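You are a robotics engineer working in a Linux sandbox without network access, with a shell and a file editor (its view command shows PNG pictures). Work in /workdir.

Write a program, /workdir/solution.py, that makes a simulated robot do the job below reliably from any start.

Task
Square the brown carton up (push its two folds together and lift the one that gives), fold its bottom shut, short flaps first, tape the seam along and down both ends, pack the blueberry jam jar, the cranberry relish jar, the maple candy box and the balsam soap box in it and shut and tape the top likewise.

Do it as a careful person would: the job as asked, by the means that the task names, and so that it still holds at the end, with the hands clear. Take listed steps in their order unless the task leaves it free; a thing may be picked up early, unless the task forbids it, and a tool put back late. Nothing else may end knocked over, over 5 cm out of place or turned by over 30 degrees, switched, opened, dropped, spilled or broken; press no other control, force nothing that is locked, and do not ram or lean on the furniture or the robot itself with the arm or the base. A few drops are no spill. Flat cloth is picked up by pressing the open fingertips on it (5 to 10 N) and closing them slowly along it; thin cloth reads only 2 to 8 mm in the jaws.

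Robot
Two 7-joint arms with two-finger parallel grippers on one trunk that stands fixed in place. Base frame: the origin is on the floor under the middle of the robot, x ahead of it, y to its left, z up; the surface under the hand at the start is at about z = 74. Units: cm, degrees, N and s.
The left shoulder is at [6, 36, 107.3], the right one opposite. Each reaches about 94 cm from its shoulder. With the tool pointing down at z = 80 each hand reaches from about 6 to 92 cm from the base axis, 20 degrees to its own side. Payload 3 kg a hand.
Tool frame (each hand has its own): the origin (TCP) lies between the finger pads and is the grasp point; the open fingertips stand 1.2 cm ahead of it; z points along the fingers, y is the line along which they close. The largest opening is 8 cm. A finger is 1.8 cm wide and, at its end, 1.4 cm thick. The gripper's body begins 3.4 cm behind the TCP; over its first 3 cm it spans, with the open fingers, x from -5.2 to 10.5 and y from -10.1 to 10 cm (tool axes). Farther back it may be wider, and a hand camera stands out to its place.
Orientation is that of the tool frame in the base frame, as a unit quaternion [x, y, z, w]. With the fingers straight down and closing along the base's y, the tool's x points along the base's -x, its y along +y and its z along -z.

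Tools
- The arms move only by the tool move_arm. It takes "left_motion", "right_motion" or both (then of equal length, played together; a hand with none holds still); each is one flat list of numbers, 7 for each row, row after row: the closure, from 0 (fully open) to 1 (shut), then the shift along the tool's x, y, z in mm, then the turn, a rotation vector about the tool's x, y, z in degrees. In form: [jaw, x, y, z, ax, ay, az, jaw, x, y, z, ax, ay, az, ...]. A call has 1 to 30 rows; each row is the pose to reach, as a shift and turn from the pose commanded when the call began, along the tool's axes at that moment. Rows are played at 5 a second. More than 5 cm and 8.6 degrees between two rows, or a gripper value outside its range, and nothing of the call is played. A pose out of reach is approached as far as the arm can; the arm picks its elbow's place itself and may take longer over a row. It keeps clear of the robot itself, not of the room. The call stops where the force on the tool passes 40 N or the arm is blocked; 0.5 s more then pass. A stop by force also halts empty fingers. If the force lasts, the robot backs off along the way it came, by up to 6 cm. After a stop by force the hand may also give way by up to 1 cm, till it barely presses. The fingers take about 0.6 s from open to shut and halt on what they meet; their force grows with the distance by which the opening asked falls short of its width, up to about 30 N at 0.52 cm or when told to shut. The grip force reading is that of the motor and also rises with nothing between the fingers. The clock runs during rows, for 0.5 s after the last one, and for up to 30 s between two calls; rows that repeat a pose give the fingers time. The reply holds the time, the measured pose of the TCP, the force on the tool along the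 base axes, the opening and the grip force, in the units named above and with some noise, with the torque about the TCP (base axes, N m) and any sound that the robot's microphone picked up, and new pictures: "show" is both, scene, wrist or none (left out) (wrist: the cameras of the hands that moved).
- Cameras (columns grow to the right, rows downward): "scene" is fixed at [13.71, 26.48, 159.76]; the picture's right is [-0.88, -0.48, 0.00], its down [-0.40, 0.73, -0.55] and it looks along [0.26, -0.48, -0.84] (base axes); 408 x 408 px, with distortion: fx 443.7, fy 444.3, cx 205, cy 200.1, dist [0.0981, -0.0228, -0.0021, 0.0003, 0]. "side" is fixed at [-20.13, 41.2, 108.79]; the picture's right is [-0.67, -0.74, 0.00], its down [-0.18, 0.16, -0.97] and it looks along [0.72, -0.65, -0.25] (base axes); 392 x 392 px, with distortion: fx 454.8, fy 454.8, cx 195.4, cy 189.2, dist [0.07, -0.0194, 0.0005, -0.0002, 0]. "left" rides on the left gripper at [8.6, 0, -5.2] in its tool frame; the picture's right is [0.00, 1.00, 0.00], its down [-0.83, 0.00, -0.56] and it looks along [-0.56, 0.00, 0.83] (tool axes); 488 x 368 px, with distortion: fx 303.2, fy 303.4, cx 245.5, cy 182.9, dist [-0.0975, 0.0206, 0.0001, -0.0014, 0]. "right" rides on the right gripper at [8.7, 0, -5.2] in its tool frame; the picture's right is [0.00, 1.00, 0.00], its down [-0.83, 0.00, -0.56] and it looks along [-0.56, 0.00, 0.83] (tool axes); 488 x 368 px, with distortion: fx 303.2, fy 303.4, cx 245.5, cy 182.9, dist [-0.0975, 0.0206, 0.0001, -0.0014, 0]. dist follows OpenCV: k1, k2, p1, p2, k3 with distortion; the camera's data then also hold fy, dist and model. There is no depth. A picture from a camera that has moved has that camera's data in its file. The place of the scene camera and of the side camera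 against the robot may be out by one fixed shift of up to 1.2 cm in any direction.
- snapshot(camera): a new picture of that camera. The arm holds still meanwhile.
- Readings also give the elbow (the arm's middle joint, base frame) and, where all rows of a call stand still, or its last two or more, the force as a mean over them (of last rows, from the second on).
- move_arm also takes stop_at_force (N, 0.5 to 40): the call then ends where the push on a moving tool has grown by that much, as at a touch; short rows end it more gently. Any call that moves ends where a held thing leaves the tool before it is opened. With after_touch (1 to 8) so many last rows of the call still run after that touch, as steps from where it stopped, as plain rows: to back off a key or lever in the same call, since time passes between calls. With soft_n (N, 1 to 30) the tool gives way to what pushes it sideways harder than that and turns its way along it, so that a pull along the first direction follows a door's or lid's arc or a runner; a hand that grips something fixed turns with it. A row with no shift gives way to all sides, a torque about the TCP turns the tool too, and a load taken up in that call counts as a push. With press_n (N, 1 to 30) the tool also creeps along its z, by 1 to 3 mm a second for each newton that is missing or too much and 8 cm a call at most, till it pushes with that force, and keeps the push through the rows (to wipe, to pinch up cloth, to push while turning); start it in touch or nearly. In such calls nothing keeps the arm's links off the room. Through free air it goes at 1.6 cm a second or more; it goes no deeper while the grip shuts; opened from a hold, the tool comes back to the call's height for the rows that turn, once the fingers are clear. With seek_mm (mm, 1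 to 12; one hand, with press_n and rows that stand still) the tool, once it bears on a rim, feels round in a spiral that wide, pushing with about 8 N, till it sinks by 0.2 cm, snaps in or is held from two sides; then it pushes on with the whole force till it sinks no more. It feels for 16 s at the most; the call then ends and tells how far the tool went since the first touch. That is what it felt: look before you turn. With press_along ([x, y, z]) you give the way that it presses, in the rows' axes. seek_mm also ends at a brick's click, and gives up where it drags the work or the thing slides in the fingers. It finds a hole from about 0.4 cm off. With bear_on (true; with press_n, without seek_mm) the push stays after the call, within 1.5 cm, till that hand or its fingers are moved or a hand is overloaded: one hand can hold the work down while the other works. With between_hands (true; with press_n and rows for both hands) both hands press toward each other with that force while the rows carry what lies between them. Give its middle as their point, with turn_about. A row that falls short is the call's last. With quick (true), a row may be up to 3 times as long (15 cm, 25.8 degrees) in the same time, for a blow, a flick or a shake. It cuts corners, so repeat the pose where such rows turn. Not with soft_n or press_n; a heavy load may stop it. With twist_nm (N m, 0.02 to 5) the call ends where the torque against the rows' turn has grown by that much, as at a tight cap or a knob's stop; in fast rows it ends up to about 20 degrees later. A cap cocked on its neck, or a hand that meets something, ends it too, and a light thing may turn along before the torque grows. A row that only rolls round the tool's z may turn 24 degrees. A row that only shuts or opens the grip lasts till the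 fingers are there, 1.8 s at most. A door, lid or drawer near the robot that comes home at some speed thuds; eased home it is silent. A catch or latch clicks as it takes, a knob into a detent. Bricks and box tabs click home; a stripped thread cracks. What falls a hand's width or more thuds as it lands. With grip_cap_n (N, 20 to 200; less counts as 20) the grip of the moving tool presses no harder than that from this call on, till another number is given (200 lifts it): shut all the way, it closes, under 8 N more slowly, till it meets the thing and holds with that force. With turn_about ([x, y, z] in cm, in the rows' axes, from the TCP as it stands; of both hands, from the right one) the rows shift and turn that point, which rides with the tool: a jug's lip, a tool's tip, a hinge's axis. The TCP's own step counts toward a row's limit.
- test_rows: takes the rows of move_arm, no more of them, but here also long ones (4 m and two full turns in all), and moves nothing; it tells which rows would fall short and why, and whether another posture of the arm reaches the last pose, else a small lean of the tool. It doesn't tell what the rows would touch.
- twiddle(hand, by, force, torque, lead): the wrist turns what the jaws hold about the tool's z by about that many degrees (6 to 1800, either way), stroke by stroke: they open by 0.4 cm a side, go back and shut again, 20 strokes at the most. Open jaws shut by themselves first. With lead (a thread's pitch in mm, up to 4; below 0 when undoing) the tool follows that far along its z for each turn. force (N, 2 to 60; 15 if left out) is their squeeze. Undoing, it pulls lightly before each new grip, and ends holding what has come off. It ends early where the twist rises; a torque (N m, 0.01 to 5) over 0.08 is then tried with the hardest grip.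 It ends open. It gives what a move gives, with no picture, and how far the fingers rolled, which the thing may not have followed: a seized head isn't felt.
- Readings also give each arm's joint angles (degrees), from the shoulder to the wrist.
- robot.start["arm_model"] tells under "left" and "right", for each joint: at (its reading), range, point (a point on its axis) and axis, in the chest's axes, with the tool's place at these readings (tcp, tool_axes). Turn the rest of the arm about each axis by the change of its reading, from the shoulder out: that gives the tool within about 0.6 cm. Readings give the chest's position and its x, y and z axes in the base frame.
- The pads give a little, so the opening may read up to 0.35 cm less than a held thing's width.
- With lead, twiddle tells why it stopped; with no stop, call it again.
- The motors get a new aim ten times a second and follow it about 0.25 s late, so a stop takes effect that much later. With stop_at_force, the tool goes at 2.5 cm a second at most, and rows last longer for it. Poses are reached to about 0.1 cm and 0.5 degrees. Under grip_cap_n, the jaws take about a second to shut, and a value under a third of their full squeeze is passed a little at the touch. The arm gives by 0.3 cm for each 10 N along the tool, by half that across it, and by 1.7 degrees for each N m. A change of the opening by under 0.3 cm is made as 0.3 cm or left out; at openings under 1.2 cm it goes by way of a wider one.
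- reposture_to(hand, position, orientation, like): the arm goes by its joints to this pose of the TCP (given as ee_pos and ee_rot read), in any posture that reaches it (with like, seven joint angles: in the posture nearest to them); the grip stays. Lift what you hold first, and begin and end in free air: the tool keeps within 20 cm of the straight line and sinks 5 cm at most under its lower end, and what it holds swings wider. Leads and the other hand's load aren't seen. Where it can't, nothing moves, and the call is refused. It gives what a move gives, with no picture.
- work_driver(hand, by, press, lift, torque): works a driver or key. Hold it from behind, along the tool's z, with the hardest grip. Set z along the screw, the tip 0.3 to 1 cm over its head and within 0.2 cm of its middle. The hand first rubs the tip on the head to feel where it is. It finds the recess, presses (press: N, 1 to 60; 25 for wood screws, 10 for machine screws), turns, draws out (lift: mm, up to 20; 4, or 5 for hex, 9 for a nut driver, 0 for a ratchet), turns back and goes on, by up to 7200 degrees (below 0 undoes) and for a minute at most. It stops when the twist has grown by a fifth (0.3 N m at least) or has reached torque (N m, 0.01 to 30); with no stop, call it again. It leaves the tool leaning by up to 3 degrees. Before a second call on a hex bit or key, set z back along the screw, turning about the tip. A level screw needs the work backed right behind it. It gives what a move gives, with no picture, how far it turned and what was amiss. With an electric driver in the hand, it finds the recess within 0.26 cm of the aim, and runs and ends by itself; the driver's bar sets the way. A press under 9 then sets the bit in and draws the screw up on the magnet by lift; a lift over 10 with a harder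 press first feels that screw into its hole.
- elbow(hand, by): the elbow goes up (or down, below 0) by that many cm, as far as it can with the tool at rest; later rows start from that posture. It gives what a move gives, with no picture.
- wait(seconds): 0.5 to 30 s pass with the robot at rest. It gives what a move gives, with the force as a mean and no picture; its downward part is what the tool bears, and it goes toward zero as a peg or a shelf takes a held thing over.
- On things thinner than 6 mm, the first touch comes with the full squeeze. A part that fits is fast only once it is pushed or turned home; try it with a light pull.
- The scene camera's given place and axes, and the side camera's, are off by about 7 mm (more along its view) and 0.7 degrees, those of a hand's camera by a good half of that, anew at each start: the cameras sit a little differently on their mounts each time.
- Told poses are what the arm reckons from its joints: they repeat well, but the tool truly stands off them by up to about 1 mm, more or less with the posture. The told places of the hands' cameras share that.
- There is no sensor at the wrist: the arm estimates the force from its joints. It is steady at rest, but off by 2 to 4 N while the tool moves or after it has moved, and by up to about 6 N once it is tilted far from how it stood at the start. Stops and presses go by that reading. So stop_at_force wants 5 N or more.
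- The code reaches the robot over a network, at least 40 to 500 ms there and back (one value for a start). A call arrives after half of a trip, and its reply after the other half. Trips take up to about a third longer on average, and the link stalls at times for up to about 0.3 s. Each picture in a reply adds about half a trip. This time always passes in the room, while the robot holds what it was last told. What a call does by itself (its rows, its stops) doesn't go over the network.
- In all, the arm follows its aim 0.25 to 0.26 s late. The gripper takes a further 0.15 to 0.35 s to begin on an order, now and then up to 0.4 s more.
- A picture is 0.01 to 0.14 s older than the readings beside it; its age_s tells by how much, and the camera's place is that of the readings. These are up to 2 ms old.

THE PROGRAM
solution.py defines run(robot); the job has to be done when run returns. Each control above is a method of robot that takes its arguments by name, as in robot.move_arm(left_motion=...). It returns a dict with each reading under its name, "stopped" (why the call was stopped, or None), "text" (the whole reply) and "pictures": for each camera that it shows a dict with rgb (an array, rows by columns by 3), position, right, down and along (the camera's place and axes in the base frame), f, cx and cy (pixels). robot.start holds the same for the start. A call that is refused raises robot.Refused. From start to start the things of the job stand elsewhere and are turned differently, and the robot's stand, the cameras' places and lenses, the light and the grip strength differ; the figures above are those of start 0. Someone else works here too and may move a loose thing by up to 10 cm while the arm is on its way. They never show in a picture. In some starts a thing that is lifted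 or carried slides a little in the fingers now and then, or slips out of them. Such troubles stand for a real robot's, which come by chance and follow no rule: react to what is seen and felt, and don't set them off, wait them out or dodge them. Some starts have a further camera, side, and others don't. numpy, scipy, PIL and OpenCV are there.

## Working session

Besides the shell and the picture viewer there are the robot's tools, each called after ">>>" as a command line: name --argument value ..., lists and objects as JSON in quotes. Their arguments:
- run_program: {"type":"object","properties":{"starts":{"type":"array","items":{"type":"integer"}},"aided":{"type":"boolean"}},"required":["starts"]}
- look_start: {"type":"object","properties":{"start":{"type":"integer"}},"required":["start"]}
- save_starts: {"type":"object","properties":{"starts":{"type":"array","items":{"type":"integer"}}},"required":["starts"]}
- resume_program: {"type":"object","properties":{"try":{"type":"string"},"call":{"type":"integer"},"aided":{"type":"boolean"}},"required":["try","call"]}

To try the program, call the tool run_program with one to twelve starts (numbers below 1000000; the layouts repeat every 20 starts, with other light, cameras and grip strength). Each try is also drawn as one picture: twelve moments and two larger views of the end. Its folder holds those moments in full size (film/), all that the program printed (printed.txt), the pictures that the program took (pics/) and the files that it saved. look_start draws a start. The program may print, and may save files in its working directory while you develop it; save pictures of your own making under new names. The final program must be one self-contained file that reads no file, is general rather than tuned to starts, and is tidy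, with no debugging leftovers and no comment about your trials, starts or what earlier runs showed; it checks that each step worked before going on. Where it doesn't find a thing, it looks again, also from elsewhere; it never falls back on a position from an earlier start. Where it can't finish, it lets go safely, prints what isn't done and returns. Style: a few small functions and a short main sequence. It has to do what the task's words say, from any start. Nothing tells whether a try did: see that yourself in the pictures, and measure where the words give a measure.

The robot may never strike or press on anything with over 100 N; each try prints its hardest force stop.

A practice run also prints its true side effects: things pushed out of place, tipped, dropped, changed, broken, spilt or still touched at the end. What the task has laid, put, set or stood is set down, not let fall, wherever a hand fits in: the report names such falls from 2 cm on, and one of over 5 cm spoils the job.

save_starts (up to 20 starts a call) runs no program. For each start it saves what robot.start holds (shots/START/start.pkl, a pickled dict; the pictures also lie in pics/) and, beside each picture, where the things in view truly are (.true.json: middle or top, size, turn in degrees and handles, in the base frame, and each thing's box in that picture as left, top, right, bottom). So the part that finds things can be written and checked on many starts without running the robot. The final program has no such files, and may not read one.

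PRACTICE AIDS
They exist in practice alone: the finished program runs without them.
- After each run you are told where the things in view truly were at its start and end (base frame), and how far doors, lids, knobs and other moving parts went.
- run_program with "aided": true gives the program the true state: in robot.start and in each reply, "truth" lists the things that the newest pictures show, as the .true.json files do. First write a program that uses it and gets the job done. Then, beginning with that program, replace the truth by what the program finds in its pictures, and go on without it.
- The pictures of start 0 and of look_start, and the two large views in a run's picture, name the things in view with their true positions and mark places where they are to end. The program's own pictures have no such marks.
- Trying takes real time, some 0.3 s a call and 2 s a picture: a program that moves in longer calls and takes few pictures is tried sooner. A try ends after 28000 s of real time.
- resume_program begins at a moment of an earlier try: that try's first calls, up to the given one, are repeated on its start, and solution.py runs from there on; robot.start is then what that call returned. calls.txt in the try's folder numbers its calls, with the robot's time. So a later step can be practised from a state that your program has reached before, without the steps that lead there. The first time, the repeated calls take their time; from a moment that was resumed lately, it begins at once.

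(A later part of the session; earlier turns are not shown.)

View /workdir/tmp/a.png

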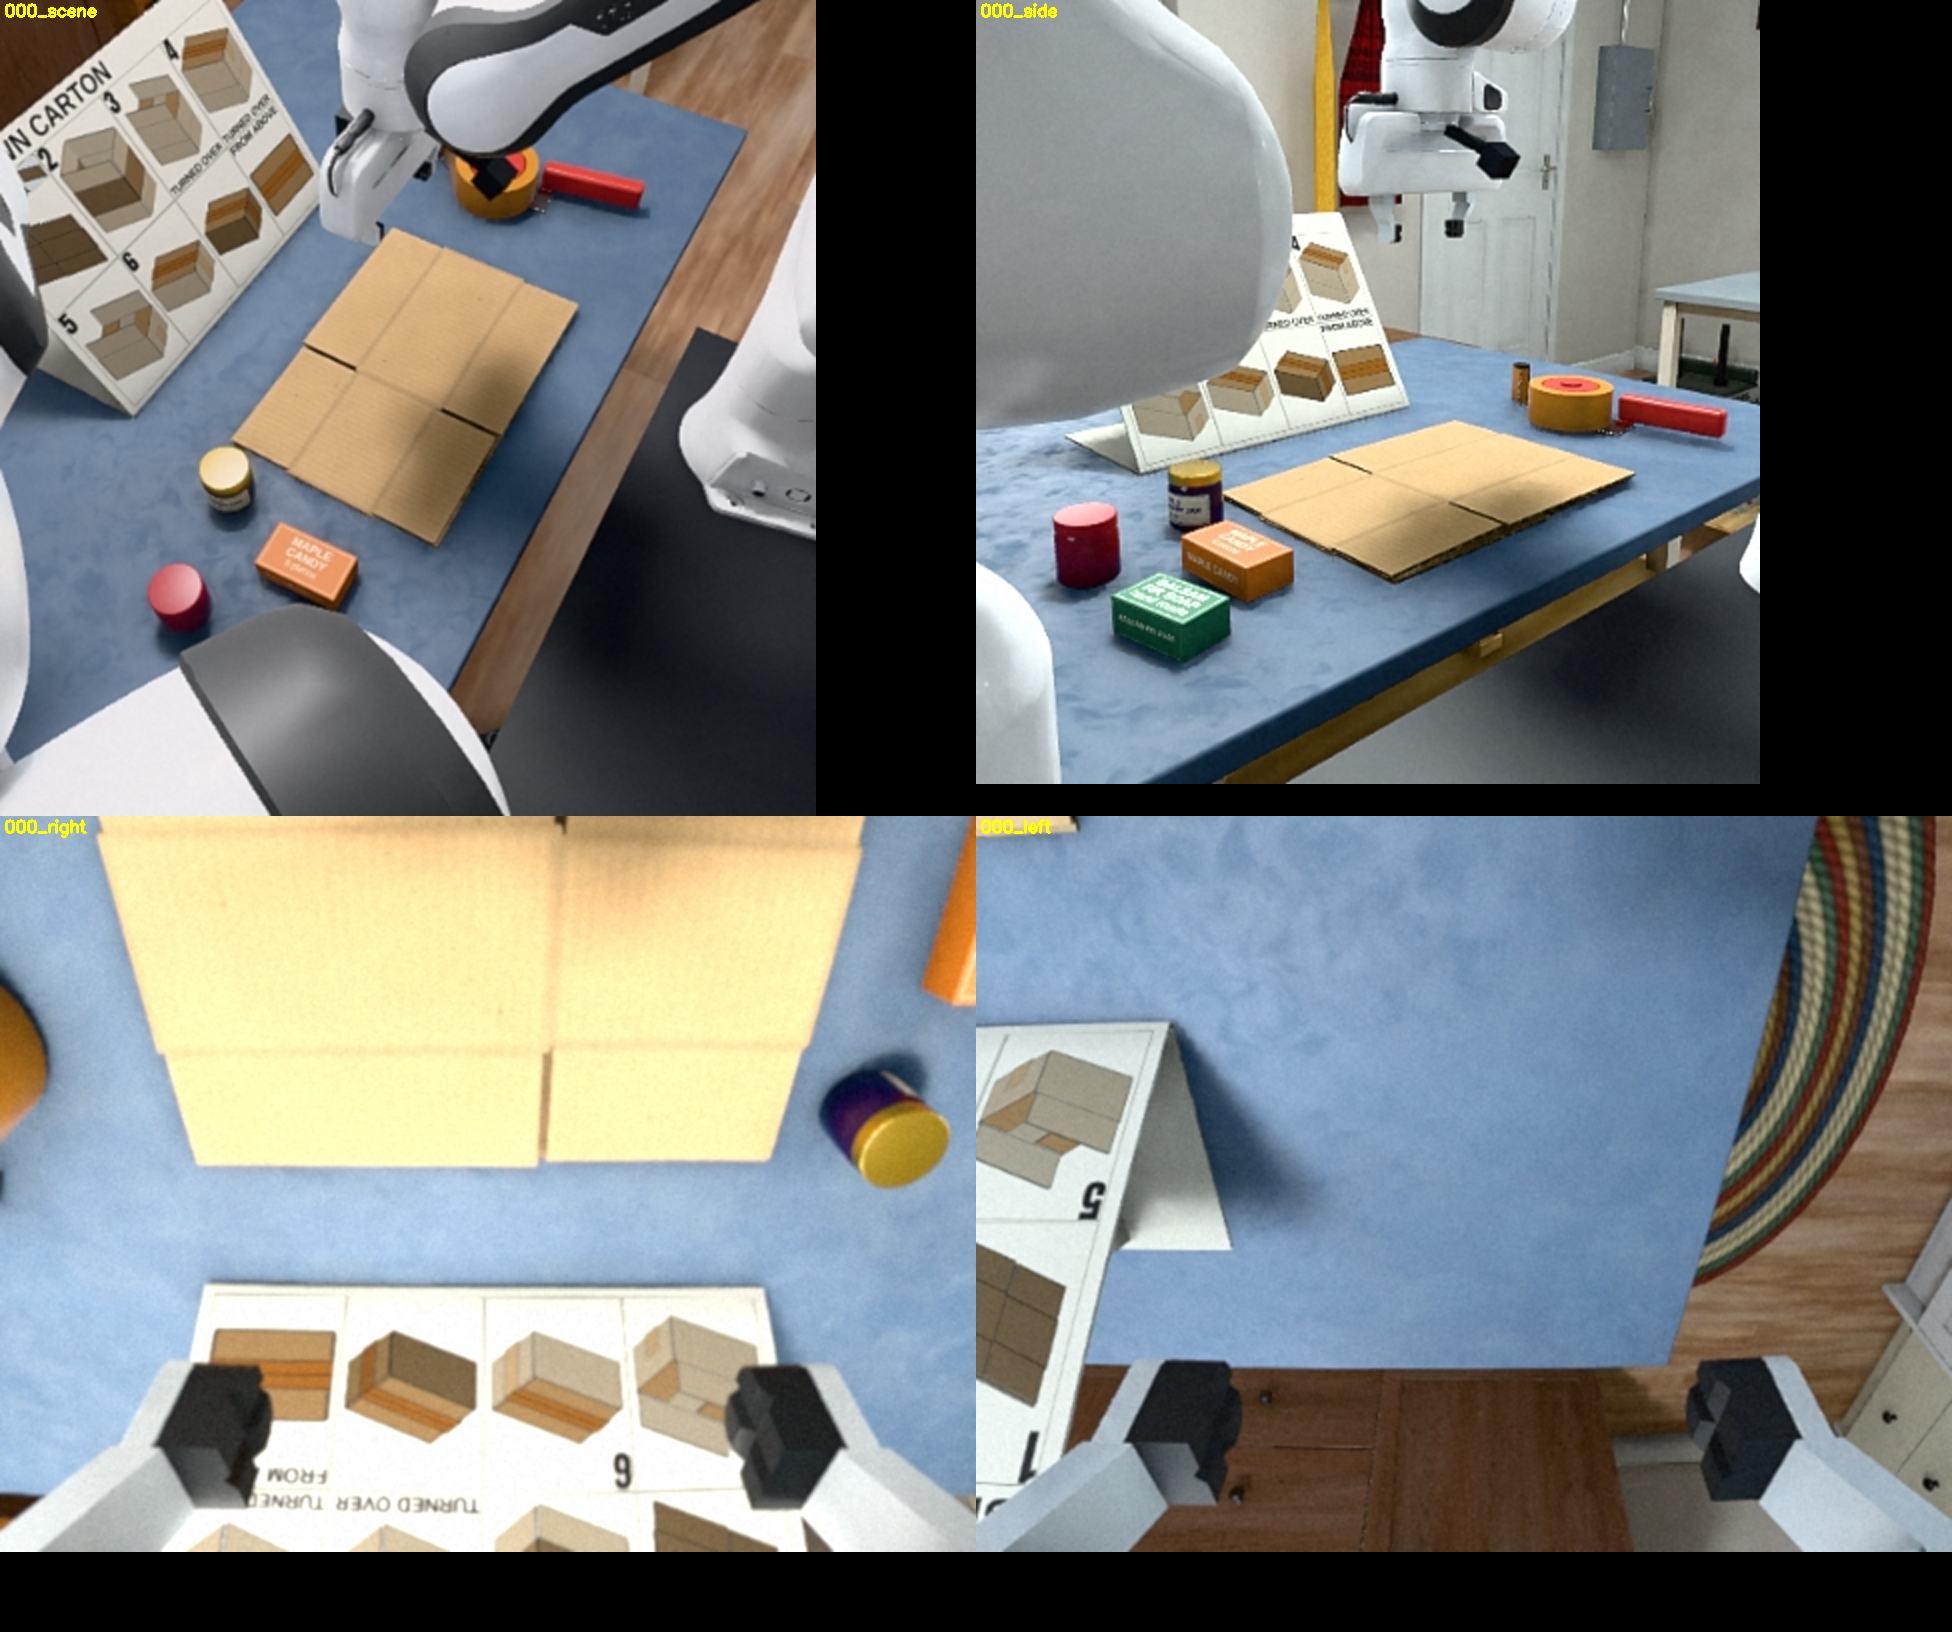

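View /workdir/tmp/b.png

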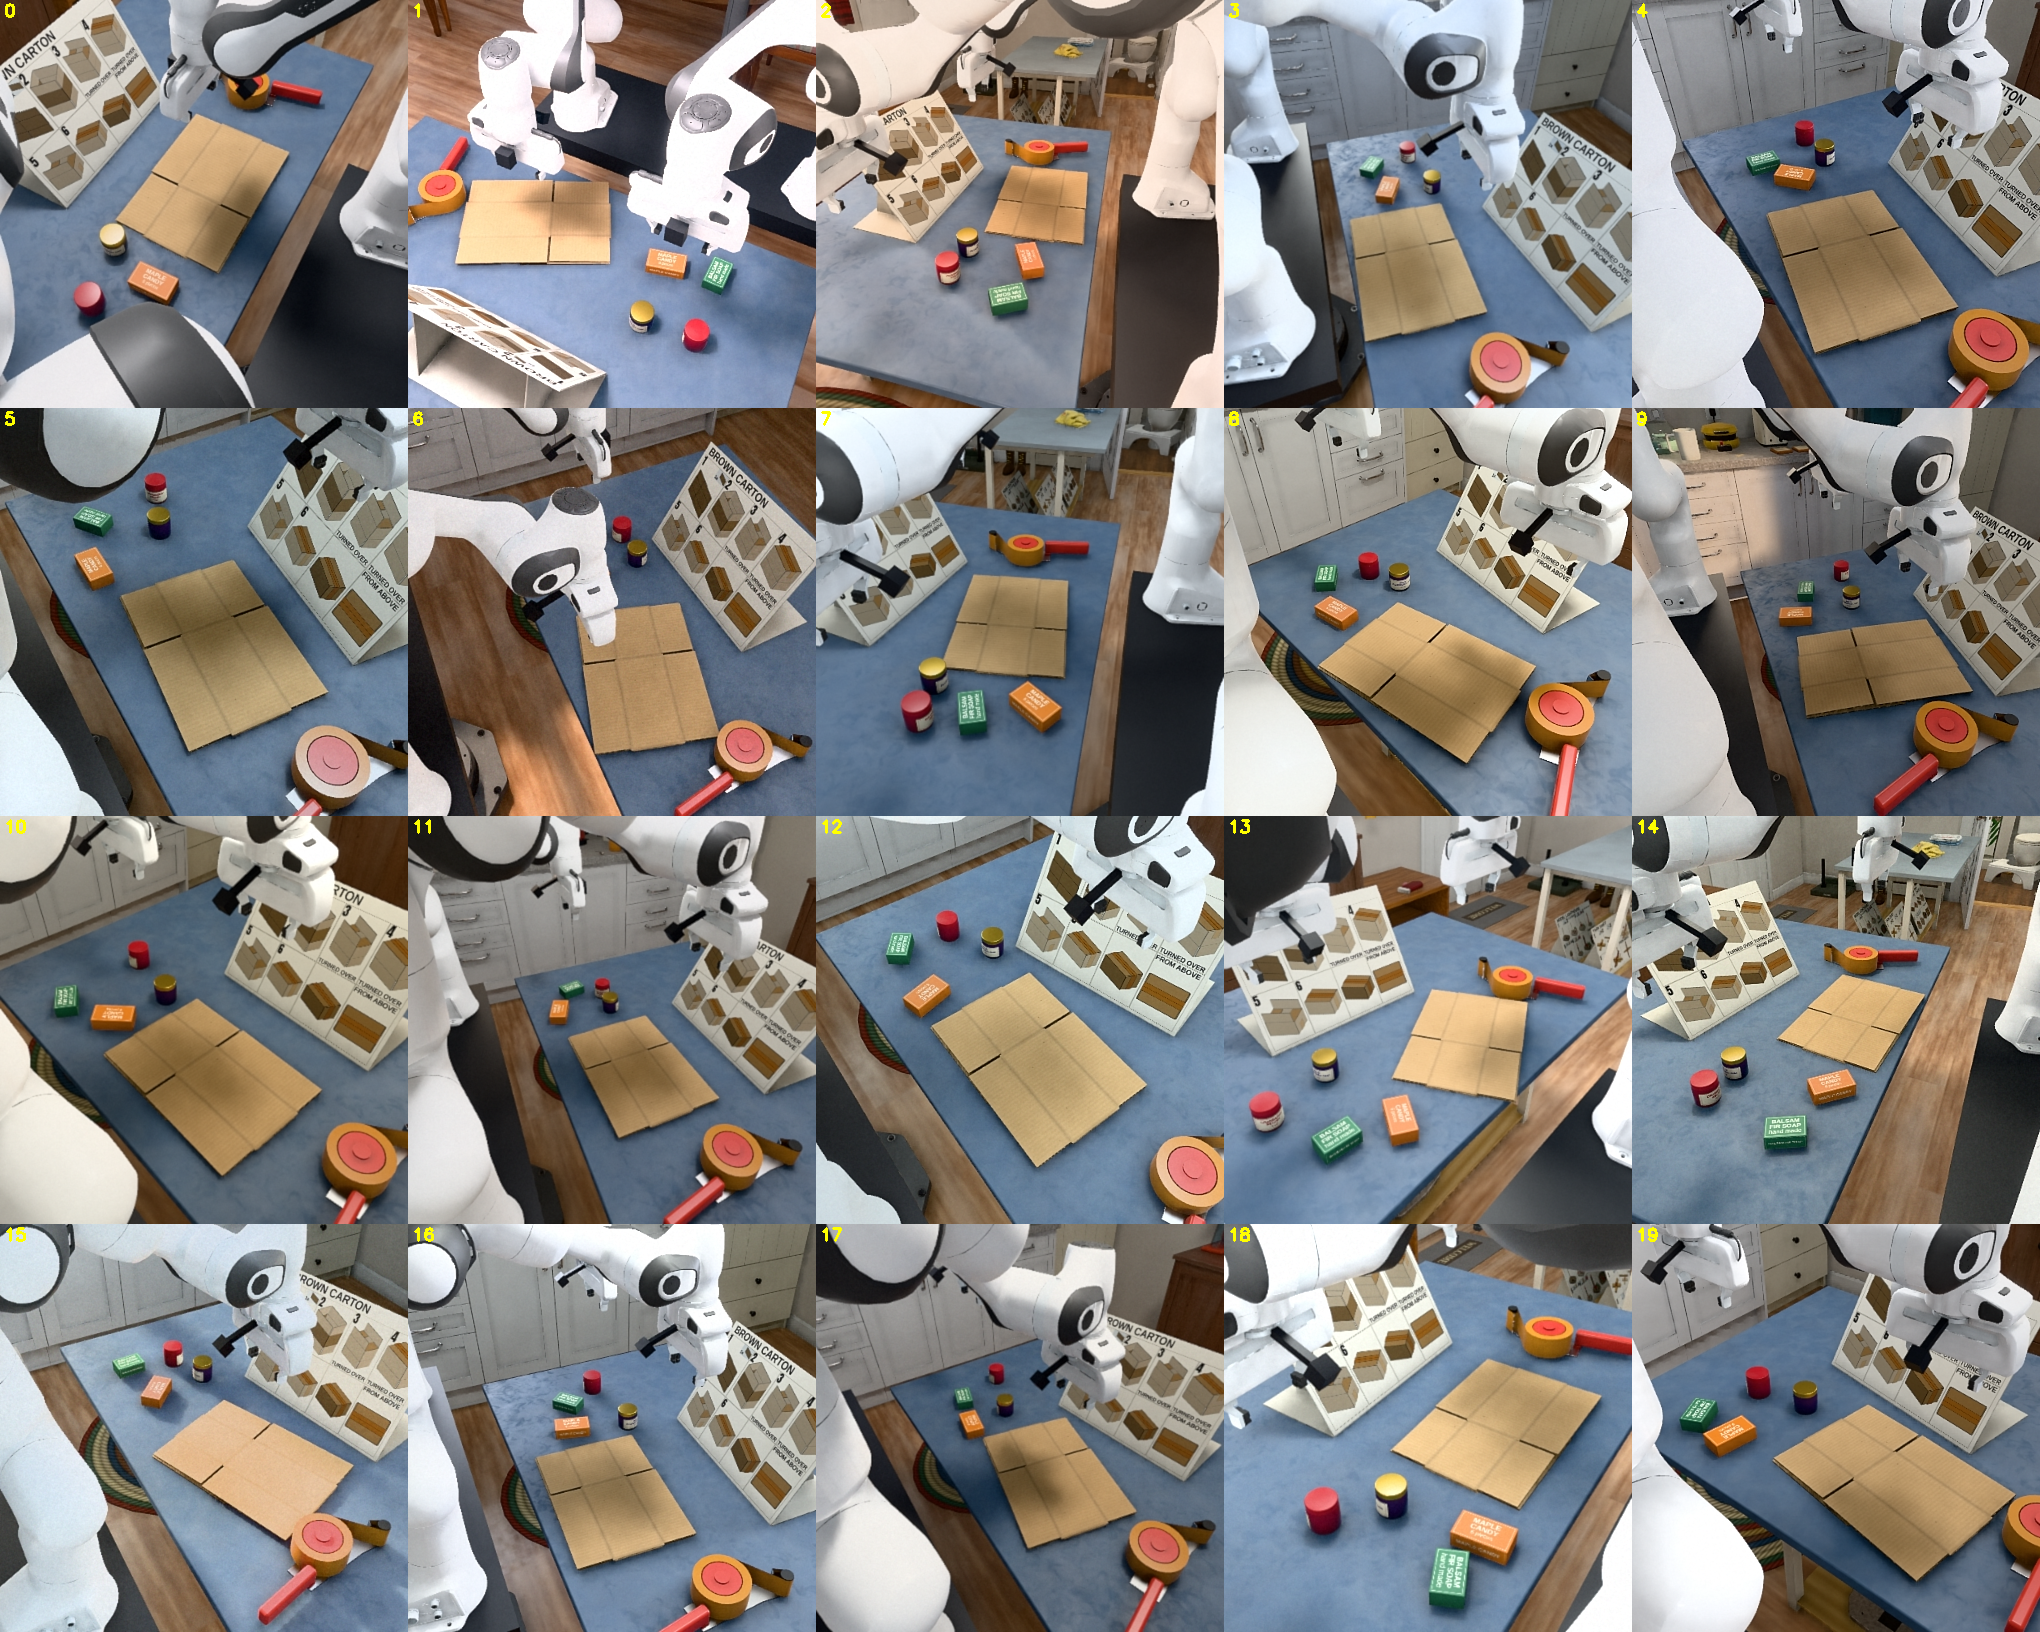

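```bash
cd /workdir; python3 -c "
import json,glob,pickle
for i in range(20):
    d={}
    for f in glob.glob(f'shots/{i}/pics/*.true.json'):
        for t in json.load(open(f))['things']:
            t.pop('box',None); d[t['name']]=t
    s=pickle.load(open(f'shots/{i}/start.pkl','rb'))
    print(i,list(s['pictures']),s['left_ee_pos'],s['right_ee_pos'],s['chest position'])
    for n,t in d.items():
        if 'flap' in n or 'wall' in n: continue
        print('   ',n,t.get('centre',t.get('top')),t['size'],t['yaw'],{k:v for k,v in t.items() if k not in('name','centre','size','yaw','top','tilt','foot_top_z')})
    if i==1: print(json.dumps(list(d.values())))
" | head -250
```

```text
0 ['scene', 'right', 'left', 'side'] [63.22, 13.24, 106.37] [44.27, -25.99, 101.74] [0.02, 0.02, 107.29]
    brown carton [43.0, -19.0, 74.2] [22.0, 11.1, 0.4] -90.0 {}
    blueberry jam jar [52.2, -3.2, 76.8] [5.2, 5.2, 5.6] -174.0 {}
    brown carton inside [38.0, -19.0, 81.8] [20.8, 13.8] -90.0 {}
    cranberry relish jar [48.5, 9.6, 76.8] [5.2, 5.2, 5.6] 71.0 {}
    maple candy box [40.1, 0.4, 75.5] [9.0, 5.0, 3.0] -177.0 {}
    balsam soap box [35.4, 9.4, 75.5] [7.5, 4.8, 3.0] -167.0 {}
    carton leaflet [77.0, -26.5, 87.3] [42.0, 19.3, 26.5] -90.0 {}
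1 ['scene', 'right', 'left', 'side'] [57.36, 15.43, 107.03] [50.75, -23.17, 99.84] [0.01, 0.0, 107.28]
    blueberry jam jar [59.3, 10.3, 76.8] [5.2, 5.2, 5.6] 61.0 {}
    brown carton inside [37.9, -20.9, 81.8] [20.8, 13.8] -62.0 {}
    cranberry relish jar [57.9, 22.2, 76.8] [5.2, 5.2, 5.6] -40.0 {}
    maple candy box [43.4, 9.3, 75.5] [9.0, 5.0, 3.0] 104.0 {}
    balsam soap box [40.8, 21.1, 75.5] [7.5, 4.8, 3.0] 179.0 {}
    red tape gun [47.3, -52.2, 76.9] [30.7, 12.5, 5.8] 12.0 {'handles': [[38.5, -55.9, 76.9]]}
    carton leaflet [82.2, -12.3, 87.3] [42.0, 19.3, 26.5] -91.0 {}
[{"name": "blueberry jam jar", "centre": [59.3, 10.3, 76.8], "size": [5.2, 5.2, 5.6], "yaw": 61.0, "tilt": 0, "foot_top_z": [74.0, 79.6]}, {"name": "brown carton inside", "top": [37.9, -20.9, 81.8], "size": [20.8, 13.8], "yaw": -62.0}, {"name": "cranberry relish jar", "centre": [57.9, 22.2, 76.8], "size": [5.2, 5.2, 5.6], "yaw": -40.0, "tilt": 0, "foot_top_z": [74.0, 79.6]}, {"name": "maple candy box", "centre": [43.4, 9.3, 75.5], "size": [9.0, 5.0, 3.0], "yaw": 104.0, "tilt": 0, "foot_top_z": [74.0, 77.0]}, {"name": "balsam soap box", "centre": [40.8, 21.1, 75.5], "size": [7.5, 4.8, 3.0], "yaw": 179.0, "tilt": 0, "foot_top_z": [74.0, 77.0]}, {"name": "brown carton back top flap", "centre": [57.7, -27.4, 75.1], "handles": [[60.3, -26.0, 75.1]], "moves": "turns", "axis": [-0.47, 0.88, 0.0], "pivot": [54.3, -29.2, 75.1], "now": 0.0, "shut_open": [90.0, 0.0]}, {"name": "brown carton back wall", "centre": [49.4, -31.8, 75.1], "moves": "turns", "axis": [-0.88, -0.47, 0.0], "pivot": [54.6, -41.5, 74.9], "now": 178.0, "shut_open": [90.0, 0.0]}, {"name": "brown carton front top flap", "centre": [50.6, -14.2, 74.2], "handles": [[53.2, -12.8, 74.2]], "moves": "turns", "axis": [0.47, -0.88, 0.0], "pivot":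 [47.2, -16.0, 74.2], "now": 0.0, "shut_open": [90.0, 0.0]}, {"name": "brown carton left top flap", "centre": [48.6, -11.3, 74.8], "handles": [[51.2, -9.9, 74.8]], "moves": "turns", "axis": [-0.47, 0.88, -0.03], "pivot": [45.2, -13.1, 74.8], "now": 0.0, "shut_open": [90.0, 0.0]}, {"name": "brown carton left wall", "centre": [40.7, -15.5, 74.8], "moves": "turns", "axis": [-0.88, -0.47, 0.0], "pivot": [44.2, -22.1, 74.9], "now": 2.0, "shut_open": [90.0, 0.0]}, {"name": "brown carton back bottom flap", "centre": [41.1, -36.3, 75.1], "handles": [[40.2, -40.8, 75.1]], "moves": "turns", "axis": [0.47, -0.88, 0.0], "pivot": [44.5, -34.5, 75.1], "now": 0.0, "shut_open": [90.0, 0.0]}, {"name": "brown carton front bottom flap", "centre": [34.0, -23.0, 74.2], "handles": [[29.7, -21.3, 74.2]], "moves": "turns", "axis": [-0.47, 0.88, 0.0], "pivot": [37.4, -21.2, 74.2], "now": 0.0, "shut_open": [90.0, 0.0]}, {"name": "brown carton right bottom flap", "centre": [43.1, -39.2, 74.4], "handles": [[39.4, -38.5, 74.4]], "moves": "turns", "axis": [-0.47, 0.88, -0.03], "pivot": [46.5, -37.4, 74.4], "now": -0.0, "shut_open": [90.0, 0.0]}, {"name": "brown carton left bottom flap", "centre": [32.7, -19.8, 74.8], "handles": [[31.2, -23.3, 74.9]], "moves": "turns", "axis": [0.47, -0.88, 0.03], "pivot": [36.1, -18.0, 74.8], "now": 0.0, "shut_open": [90.0, 0.0]}, {"name": "red tape gun", "centre": [47.3, -52.2, 76.9], "size": [30.7, 12.5, 5.8], "yaw": 12.0, "tilt": 0, "foot_top_z": [74.0, 79.8], "handles": [[38.5, -55.9, 76.9]]}, {"name": "carton leaflet", "centre": [82.2, -12.3, 87.3], "size": [42.0, 19.3, 26.5], "yaw": -91.0, "tilt": 0, "foot_top_z": [74.0, 100.5]}]
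2 ['scene', 'right', 'left', 'side'] [65.17, 17.52, 100.11] [61.21, -33.91, 102.92] [-0.01, 0.0, 107.3]
    brown carton [39.1, -18.5, 74.2] [22.0, 11.1, 0.4] -86.0 {}
    blueberry jam jar [52.7, 1.0, 76.8] [5.2, 5.2, 5.6] -85.0 {}
    brown carton inside [34.1, -18.9, 81.8] [20.8, 13.8] -86.0 {}
    cranberry relish jar [53.7, 10.1, 76.8] [5.2, 5.2, 5.6] -114.0 {}
    maple candy box [37.0, 1.6, 75.5] [9.0, 5.0, 3.0] -63.0 {}
    balsam soap box [38.6, 13.9, 75.5] [7.5, 4.8, 3.0] 29.0 {}
    carton leaflet [74.6, -19.8, 87.3] [42.0, 19.3, 26.5] -94.0 {}
    red tape gun [43.6, -54.6, 76.9] [30.7, 12.5, 5.8] 22.0 {'handles': [[35.6, -59.8, 76.9]]}
3 ['scene', 'right', 'left', 'side'] [63.95, 17.53, 107.24] [48.25, -34.18, 106.28] [-0.02, -0.01, 107.29]
    blueberry jam jar [50.2, -1.8, 76.8] [5.2, 5.2, 5.6] -100.0 {}
    brown carton inside [32.0, -19.0, 81.8] [20.8, 13.8] -93.0 {}
    cranberry relish jar [47.2, 15.4, 76.8] [5.2, 5.2, 5.6] -37.0 {}
    maple candy box [37.0, 0.2, 75.5] [9.0, 5.0, 3.0] 63.0 {}
    balsam soap box [34.6, 12.6, 75.5] [7.5, 4.8, 3.0] -128.0 {}
    carton leaflet [74.0, -33.3, 87.3] [42.0, 19.3, 26.5] -82.0 {}
    red tape gun [42.7, -59.9, 76.9] [30.7, 12.5, 5.8] 25.0 {'handles': [[35.0, -65.4, 76.9]]}
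4 ['scene', 'right', 'left', 'side'] [48.26, 30.07, 101.15] [53.53, -21.53, 100.76] [-0.01, -0.01, 107.31]
    brown carton [40.5, -11.3, 74.2] [22.0, 11.1, 0.4] -101.0 {}
    blueberry jam jar [51.6, 14.1, 76.8] [5.2, 5.2, 5.6] 64.0 {}
    brown carton inside [35.6, -10.3, 81.8] [20.8, 13.8] -101.0 {}
    cranberry relish jar [51.6, 25.6, 76.8] [5.2, 5.2, 5.6] -179.0 {}
    maple candy box [40.8, 9.9, 75.5] [9.0, 5.0, 3.0] 135.0 {}
    balsam soap box [36.6, 19.6, 75.5] [7.5, 4.8, 3.0] -4.0 {}
    carton leaflet [72.4, -17.2, 87.3] [42.0, 19.3, 26.5] -97.0 {}
5 ['scene', 'right', 'left', 'side'] [46.4, 23.33, 108.85] [63.41, -20.95, 105.72] [0.02, -0.01, 107.32]
    brown carton [44.5, -11.2, 74.2] [22.0, 11.1, 0.4] -97.0 {}
    blueberry jam jar [49.2, 14.5, 76.8] [5.2, 5.2, 5.6] 161.0 {}
    brown carton inside [39.5, -10.6, 81.8] [20.8, 13.8] -97.0 {}
    cranberry relish jar [54.5, 26.2, 76.8] [5.2, 5.2, 5.6] -32.0 {}
    maple candy box [31.3, 10.1, 75.5] [9.0, 5.0, 3.0] 90.0 {}
    balsam soap box [37.1, 24.2, 75.5] [7.5, 4.8, 3.0] 124.0 {}
    carton leaflet [74.6, -16.4, 87.3] [42.0, 19.3, 26.5] -97.0 {}
6 ['scene', 'right', 'left', 'side'] [65.63, 16.69, 98.58] [46.78, -26.22, 100.57] [0.0, -0.0, 107.29]
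    brown carton [61.3, -20.5, 74.2] [22.0, 11.1, 0.4] -106.0 {}
    blueberry jam jar [73.5, 4.1, 76.8] [5.2, 5.2, 5.6] 84.0 {}
    brown carton inside [56.5, -19.1, 81.8] [20.8, 13.8] -106.0 {}
    cranberry relish jar [73.7, 13.9, 76.8] [5.2, 5.2, 5.6] -109.0 {}
    maple candy box [60.0, 3.6, 75.5] [9.0, 5.0, 3.0] 170.0 {}
    balsam soap box [55.7, 18.0, 75.5] [7.5, 4.8, 3.0] 60.0 {}
7 ['scene', 'right', 'left', 'side'] [56.4, 22.3, 101.99] [58.84, -23.06, 107.3] [0.01, -0.01, 107.29]
    brown carton [42.2, -9.6, 74.2] [22.0, 11.1, 0.4] -81.0 {}
    blueberry jam jar [52.5, 7.7, 76.8] [5.2, 5.2, 5.6] -65.0 {}
    brown carton inside [37.3, -10.4, 81.8] [20.8, 13.8] -81.0 {}
    cranberry relish jar [51.5, 16.5, 76.8] [5.2, 5.2, 5.6] -77.0 {}
    maple candy box [31.8, 8.7, 75.5] [9.0, 5.0, 3.0] 148.0 {}
    balsam soap box [42.6, 13.1, 75.5] [7.5, 4.8, 3.0] -65.0 {}
    carton leaflet [77.0, -21.6, 87.3] [42.0, 19.3, 26.5] -100.0 {}
8 ['scene', 'right', 'left', 'side'] [55.86, 15.9, 106.75] [59.31, -35.56, 100.59] [-0.03, 0.0, 107.3]
    brown carton [41.9, -14.9, 74.2] [22.0, 11.1, 0.4] -80.0 {}
    blueberry jam jar [57.8, 3.3, 76.8] [5.2, 5.2, 5.6] -20.0 {}
    brown carton inside [37.1, -15.7, 81.8] [20.8, 13.8] -80.0 {}
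    cranberry relish jar [55.2, 12.6, 76.8] [5.2, 5.2, 5.6] 150.0 {}
    maple candy box [39.0, 4.0, 75.5] [9.0, 5.0, 3.0] -80.0 {}
    balsam soap box [45.0, 17.3, 75.5] [7.5, 4.8, 3.0] 51.0 {}
    red tape gun [48.0, -50.4, 76.9] [30.7, 12.5, 5.8] 24.0 {'handles': [[40.2, -55.8, 76.9]]}
    carton leaflet [82.2, -13.7, 87.3] [42.0, 19.3, 26.5] -100.0 {}
9 ['scene', 'right', 'left', 'side'] [47.36, 21.84, 104.46] [50.46, -18.02, 101.22] [-0.01, 0.01, 107.31]
    brown carton [38.8, -10.1, 74.2] [22.0, 11.1, 0.4] -11.0 {}
    blueberry jam jar [50.5, 13.7, 76.8] [5.2, 5.2, 5.6] -41.0 {}
    brown carton inside [37.9, -15.0, 81.8] [20.8, 13.8] -11.0 {}
    cranberry relish jar [53.7, 30.1, 76.8] [5.2, 5.2, 5.6] 58.0 {}
    maple candy box [32.8, 12.5, 75.5] [9.0, 5.0, 3.0] 161.0 {}
    balsam soap box [39.4, 24.3, 75.5] [7.5, 4.8, 3.0] -111.0 {}
    red tape gun [45.2, -37.3, 76.9] [30.7, 12.5, 5.8] 14.0 {'handles': [[36.6, -41.3, 76.9]]}
    carton leaflet [77.7, -10.6, 87.3] [42.0, 19.3, 26.5] -97.0 {}
10 ['scene', 'right', 'left', 'side'] [52.84, 16.11, 101.68] [53.3, -23.92, 107.13] [-0.01, 0.0, 107.32]
    brown carton [43.0, -14.0, 74.2] [22.0, 11.1, 0.4] -90.0 {}
    blueberry jam jar [50.8, 2.1, 76.8] [5.2, 5.2, 5.6] 144.0 {}
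    brown carton inside [38.0, -14.0, 81.8] [20.8, 13.8] -90.0 {}
    cranberry relish jar [54.1, 17.2, 76.8] [5.2, 5.2, 5.6] -132.0 {}
    maple candy box [37.2, 3.5, 75.5] [9.0, 5.0, 3.0] 136.0 {}
    balsam soap box [32.2, 15.3, 75.5] [7.5, 4.8, 3.0] 59.0 {}
    carton leaflet [77.0, -21.5, 87.3] [42.0, 19.3, 26.5] -90.0 {}
11 ['scene', 'right', 'left', 'side'] [46.46, 32.34, 102.38] [61.35, -16.83, 107.0] [0.01, 0.01, 107.3]
    brown carton [48.0, -4.0, 74.2] [22.0, 11.1, 0.4] -90.0 {}
    blueberry jam jar [52.2, 15.1, 76.8] [5.2, 5.2, 5.6] 102.0 {}
    brown carton inside [43.0, -4.0, 81.8] [20.8, 13.8] -90.0 {}
    cranberry relish jar [53.1, 24.0, 76.8] [5.2, 5.2, 5.6] -40.0 {}
    maple candy box [36.0, 18.7, 75.5] [9.0, 5.0, 3.0] 67.0 {}
    balsam soap box [43.7, 29.7, 75.5] [7.5, 4.8, 3.0] -169.0 {}
    carton leaflet [82.0, -11.5, 87.3] [42.0, 19.3, 26.5] -90.0 {}
12 ['scene', 'right', 'left', 'side'] [61.77, 15.65, 106.89] [59.61, -30.96, 106.73] [0.01, 0.0, 107.29]
    brown carton [48.3, -18.5, 74.2] [22.0, 11.1, 0.4] -91.0 {}
    blueberry jam jar [58.9, 3.1, 76.8] [5.2, 5.2, 5.6] -84.0 {}
    brown carton inside [43.4, -18.5, 81.8] [20.8, 13.8] -91.0 {}
    cranberry relish jar [53.5, 14.2, 76.8] [5.2, 5.2, 5.6] -173.0 {}
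    maple candy box [38.9, -0.7, 75.5] [9.0, 5.0, 3.0] -167.0 {}
    balsam soap box [41.1, 15.6, 75.5] [7.5, 4.8, 3.0] -128.0 {}
    carton leaflet [78.5, -17.0, 87.3] [42.0, 19.3, 26.5] -76.0 {}
13 ['scene', 'right', 'left', 'side'] [56.11, 0.74, 104.28] [49.66, -41.8, 107.54] [0.01, 0.01, 107.29]
    brown carton [41.9, -29.7, 74.2] [22.0, 11.1, 0.4] -62.0 {}
    blueberry jam jar [59.5, -5.6, 76.8] [5.2, 5.2, 5.6] -173.0 {}
    brown carton inside [37.5, -32.1, 81.8] [20.8, 13.8] -62.0 {}
    cranberry relish jar [56.8, 9.3, 76.8] [5.2, 5.2, 5.6] -96.0 {}
    maple candy box [38.3, -6.7, 75.5] [9.0, 5.0, 3.0] 148.0 {}
    balsam soap box [43.2, 3.9, 75.5] [7.5, 4.8, 3.0] -96.0 {}
    red tape gun [46.7, -63.8, 76.9] [30.7, 12.5, 5.8] 19.0 {'handles': [[38.4, -68.4, 76.9]]}
14 ['scene', 'right', 'left', 'side'] [60.81, 20.28, 105.83] [44.63, -27.2, 107.64] [-0.0, 0.0, 107.31]
    brown carton [47.6, -17.6, 74.2] [22.0, 11.1, 0.4] -94.0 {}
    blueberry jam jar [63.4, 6.1, 76.8] [5.2, 5.2, 5.6] 159.0 {}
    brown carton inside [42.7, -17.3, 81.8] [20.8, 13.8] -94.0 {}
    cranberry relish jar [64.2, 14.7, 76.8] [5.2, 5.2, 5.6] -90.0 {}
    maple candy box [42.0, 3.3, 75.5] [9.0, 5.0, 3.0] -137.0 {}
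    balsam soap box [44.9, 17.2, 75.5] [7.5, 4.8, 3.0] -153.0 {}
15 ['scene', 'right', 'left', 'side'] [49.71, 16.93, 107.1] [50.42, -25.05, 103.68] [-0.0, -0.0, 107.3]
    brown carton [48.3, -14.9, 74.2] [22.0, 11.1, 0.4] -69.0 {}
    blueberry jam jar [56.4, 11.4, 76.8] [5.2, 5.2, 5.6] -106.0 {}
    brown carton inside [43.6, -16.7, 81.8] [20.8, 13.8] -69.0 {}
    cranberry relish jar [52.5, 21.4, 76.8] [5.2, 5.2, 5.6] 79.0 {}
    maple candy box [42.3, 9.9, 75.5] [9.0, 5.0, 3.0] -136.0 {}
    balsam soap box [40.4, 23.8, 75.5] [7.5, 4.8, 3.0] 1.0 {}
16 ['scene', 'right', 'left', 'side'] [58.59, 17.32, 102.5] [59.07, -29.57, 107.31] [-0.01, 0.01, 107.3]
    brown carton [44.4, -17.5, 74.2] [22.0, 11.1, 0.4] -93.0 {}
    blueberry jam jar [59.0, -2.4, 76.8] [5.2, 5.2, 5.6] 32.0 {}
    brown carton inside [39.5, -17.2, 81.8] [20.8, 13.8] -93.0 {}
    cranberry relish jar [56.4, 17.1, 76.8] [5.2, 5.2, 5.6] -167.0 {}
    maple candy box [44.2, 0.7, 75.5] [9.0, 5.0, 3.0] -15.0 {}
    balsam soap box [47.0, 11.8, 75.5] [7.5, 4.8, 3.0] -48.0 {}
    carton leaflet [82.0, -26.5, 87.3] [42.0, 19.3, 26.5] -90.0 {}
17 ['scene', 'right', 'left', 'side'] [52.8, 25.83, 105.66] [52.87, -19.21, 98.96] [-0.0, -0.01, 107.3]
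    brown carton [50.9, -10.3, 74.2] [22.0, 11.1, 0.4] -104.0 {}
    blueberry jam jar [52.6, 10.0, 76.8] [5.2, 5.2, 5.6] -164.0 {}
    brown carton inside [46.1, -9.2, 81.8] [20.8, 13.8] -104.0 {}
    cranberry relish jar [59.3, 26.6, 76.8] [5.2, 5.2, 5.6] -134.0 {}
    maple candy box [40.5, 9.2, 75.5] [9.0, 5.0, 3.0] -102.0 {}
    balsam soap box [44.3, 22.0, 75.5] [7.5, 4.8, 3.0] 72.0 {}
18 ['scene', 'right', 'left', 'side'] [52.73, 21.83, 102.94] [59.31, -33.48, 104.87] [-0.01, 0.0, 107.29]
    brown carton [43.0, -14.0, 74.2] [22.0, 11.1, 0.4] -90.0 {}
    blueberry jam jar [47.3, 7.7, 76.8] [5.2, 5.2, 5.6] 122.0 {}
    brown carton inside [38.0, -14.0, 81.8] [20.8, 13.8] -90.0 {}
    cranberry relish jar [54.3, 16.1, 76.8] [5.2, 5.2, 5.6] 85.0 {}
    maple candy box [31.4, 5.7, 75.5] [9.0, 5.0, 3.0] -172.0 {}
    balsam soap box [31.8, 14.7, 75.5] [7.5, 4.8, 3.0] 115.0 {}
    carton leaflet [77.0, -21.5, 87.3] [42.0, 19.3, 26.5] -90.0 {}
    red tape gun [44.5, -54.5, 76.9] [30.7, 12.5, 5.8] 10.0 {'handles': [[35.6, -57.8, 76.9]]}
19 ['scene', 'right', 'left', 'side'] [48.24, 5.2, 101.69] [54.05, -40.27, 100.6] [-0.0, -0.02, 107.3]
    brown carton [54.5, -25.5, 74.2] [22.0, 11.1, 0.4] -100.0 {}
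    blueberry jam jar [60.2, -6.7, 76.8] [5.2, 5.2, 5.6] 143.0 {}
    brown carton inside [49.6, -24.6, 81.8] [20.8, 13.8] -100.0 {}
    cranberry relish jar [58.0, 5.1, 76.8] [5.2, 5.2, 5.6] 168.0 {}
    maple candy box [42.6, -2.1, 75.5] [9.0, 5.0, 3.0] 170.0 {}
    balsam soap box [43.2, 7.8, 75.5] [7.5, 4.8, 3.0] -155.0 {}
    red tape gun [52.5, -60.6, 76.9] [30.7, 12.5, 5.8] 2.0 {'handles': [[43.2, -62.7, 76.9]]}
```

>>> look_start --start 5

```text
time: 0.0
left_ee_pos: [46.4, 23.33, 108.85]
left_ee_rot: [0.001, 1.0, 0.001, 0.0]
left_contact_force: [0.0, 0.0, 0.0]
left_wrist_torque: [0.0, 0.0, 0.0]
left_opening: 8.01
left_gripper_force: 0.0
left_joint angles: [7.7, -22.7, 9.0, 139.5, 3.8, 63.1, 14.2]
left_elbow: [1.19, 35.4, 139.6]
right_ee_pos: [63.41, -20.95, 105.72]
right_ee_rot: [0.0, 1.0, 0.0, 0.0]
right_contact_force: [0.0, 0.0, 0.0]
right_wrist_torque: [0.0, 0.0, 0.0]
right_opening: 8.01
right_gripper_force: 0.0
right_joint angles: [10.5, 8.5, 4.4, 109.7, -0.8, 61.7, 15.2]
right_elbow: [18.48, -33.0, 137.3]
chest position: [0.02, -0.01, 107.32]
chest axes: [[1.0, -0.0004, 0.0], [0.0004, 1.0, 0.0], [0.0, 0.0, 1.0]]
pictures: runs/002_start5/pics/000_scene.png, runs/002_start5/pics/000_right.png, runs/002_start5/pics/000_left.png, runs/002_start5/pics/000_side.png
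```

```bash
cd /workdir; cat > lib0.py <<'E'
import numpy as np, cv2, json
from scipy.spatial.transform import Rotation as Rot
np.set_printoptions(precision=2, suppress=True, linewidth=160)
X,Y,Z=np.eye(3)
def V(*a): return np.array(a,float)
def unit(v): v=np.asarray(v,float); return v/np.linalg.norm(v)
def rot(axis,deg): return Rot.from_rotvec(unit(axis)*np.radians(deg)).as_matrix()
def frame(z,y):
    z=unit(z); y=np.asarray(y,float); y=unit(y-z*(y@z)); return np.column_stack([np.cross(y,z),y,z])
def frame_zx(z,x):
    z=unit(z); x=np.asarray(x,float); x=unit(x-z*(x@z)); return np.column_stack([x,np.cross(z,x),z])
DOWN=frame(-Z,Y)
def down(yaw=0): return rot(Z,yaw)@DOWN
def rv(R): return np.degrees(Rot.from_matrix(R).as_rotvec())
class Rig:
    def __init__(s,robot):
        s.r=robot; s.last=robot.start; s.cmd={}; s.jaw={}; s.truth={}
        for h in('left','right'):
            s.sync(h); s.jaw[h]=float(np.clip(1-s.last[h+'_opening']/8,0,1)) if s.last[h+'_gripper_force']<3 else 1.0
        s.note(robot.start)
    def note(s,r):
        s.last=r
        for t in r.get('truth') or []: s.truth[t['name']]=t
        return r
    def pos(s,h): return np.array(s.last[h+'_ee_pos'])
    def R(s,h): return Rot.from_quat(s.last[h+'_ee_rot']).as_matrix()
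    def F(s,h): return np.array(s.last[h+'_contact_force'])
    def sync(s,h): s.cmd[h]=(s.pos(h),s.R(h))
    def move(s,step=3.0,turn=8.0,show=None,**kw):
        """left/right: list of waypoints (pos,R,jaw), None keeps"""
        ways={h:kw.pop(h) for h in('left','right') if h in kw}
        n=max(len(w) for w in ways.values()); cur={h:(*s.cmd[h],s.jaw[h]) for h in ways}; rows={h:[] for h in ways}
        for i in range(n):
            nxt={}; k=1
            for h,w in ways.items():
                p=w[i] if i<len(w) else (None,None,None)
                p=tuple(p)+(None,)*(3-len(p))
                nxt[h]=tuple(c if q is None else q for c,q in zip(cur[h],p))
                k=max(k,np.linalg.norm(nxt[h][0]-cur[h][0])/step,np.linalg.norm(rv(cur[h][1].T@nxt[h][1]))/turn)
            k=int(np.ceil(k-1e-6))
            for h in ways:
                (p0,R0,j0),(p1,R1,j1)=cur[h],nxt[h]; w=Rot.from_matrix(R0.T@R1).as_rotvec()
                for t in np.arange(1,k+1)/k: rows[h].append((p0+(p1-p0)*t,R0@Rot.from_rotvec(w*t).as_matrix(),j0+(j1-j0)*t))
            cur=nxt
        N=len(next(iter(rows.values())))
        for a in range(0,N,30):
            args=dict(kw)
            if show and a+30>=N: args['show']=show
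            for h in ways:
                p0,R0=s.cmd[h]
                args[h+'_motion']=[float(v) for p,R,j in rows[h][a:a+30] for v in(j,*(R0.T@(p-p0)*10),*rv(R0.T@R))]
            r=s.note(s.r.move_arm(**args))
            for h in ways:
                p,R,j=rows[h][a:a+30][-1]; s.jaw[h]=j
                if r['stopped'] or 'press_n' in kw or 'soft_n' in kw: s.sync(h)
                else: s.cmd[h]=(p,R)
            if r['stopped']:
                print('STOP',r['stopped']); break
        return r
    def go(s,h,p=None,R=None,j=None,**kw): return s.move(**{h:[(p,R,j)]},**kw)
    def grip(s,h,j,n=4,**kw): 
        s.jaw[h]=j
        return s.move(**{h:[(None,None,j)]*n},**kw)
    def snap(s,c): return s.note(s.r.snapshot(camera=c))['pictures'][c]
    def repose(s,h,p,R,like=None):
        kw={} if like is None else {'like':[float(v) for v in like]}
        r=s.note(s.r.reposture_to(hand=h,position=[float(v) for v in p],orientation=[float(v) for v in Rot.from_matrix(R).as_quat()],**kw)); s.sync(h); return r
    def say(s,tag=''):
        l=s.last
        print(f"{tag} t={l['time']}",*[f"| {h[0]} {s.pos(h)} err {s.pos(h)-s.cmd[h][0]} {np.linalg.norm(rv(s.R(h).T@s.cmd[h][1])):.1f} F{s.F(h)} o{l[h+'_opening']} g{l[h+'_gripper_force']}" for h in('left','right')])
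    def look_from(s,h,eye,target,up=None):
        """put the wrist camera at eye, looking at target; up = rough tool x"""
        a=unit(np.asarray(target,float)-eye); u=-X if up is None else np.asarray(up,float)
        u=unit(u-a*(u@a))
        z=0.83*a+0.56*u; x=0.83*u-0.56*a; R=frame_zx(z,x)
        return np.asarray(eye,float)-R@V(8.7,0,-5.2),R
E
cat > mk.sh <<'E'
#!/bin/bash
cat "$@" > /workdir/solution.py
E
chmod +x mk.sh
cat > e1.py <<'E'
def run(robot):
    g=Rig(robot)
    print(robot.start.get('truth'))
    c=V(44.5,-54.5,77)
    for eye,tg,up in [(c+V(0,0,30),c,-X),(c+V(10,0,18),c+V(10,0,0),-X),(c+V(-5,0,18),c+V(-5,0,0),-X),(c+V(8,18,14),c+V(6,0,0),V(0,1,1)),(c+V(-4,18,14),c+V(-4,0,0),V(0,1,1)),(c+V(0,0,30),c,-X),(c+V(8,-18,14),c+V(6,0,0),V(0,-1,1)),(c+V(-4,-18,14),c+V(-4,0,0),V(0,-1,1)),(c+V(0,0,30),c,-X),(V(50,-22,105),V(75,-21.5,87),Z),(V(57,-31,100),V(73,-31,87),Z),(V(57,-11,100),V(73,-11,87),Z)]:
        p,R=g.look_from('right',eye,tg,up)
        r=g.go('right',p,R,step=4.5,show='wrist'); g.say()
    print(r['text']); print(r.keys())
    print(g.truth.get('red tape gun'))
E
./mk.sh lib0.py e1.py
```

```text
(no output)
```

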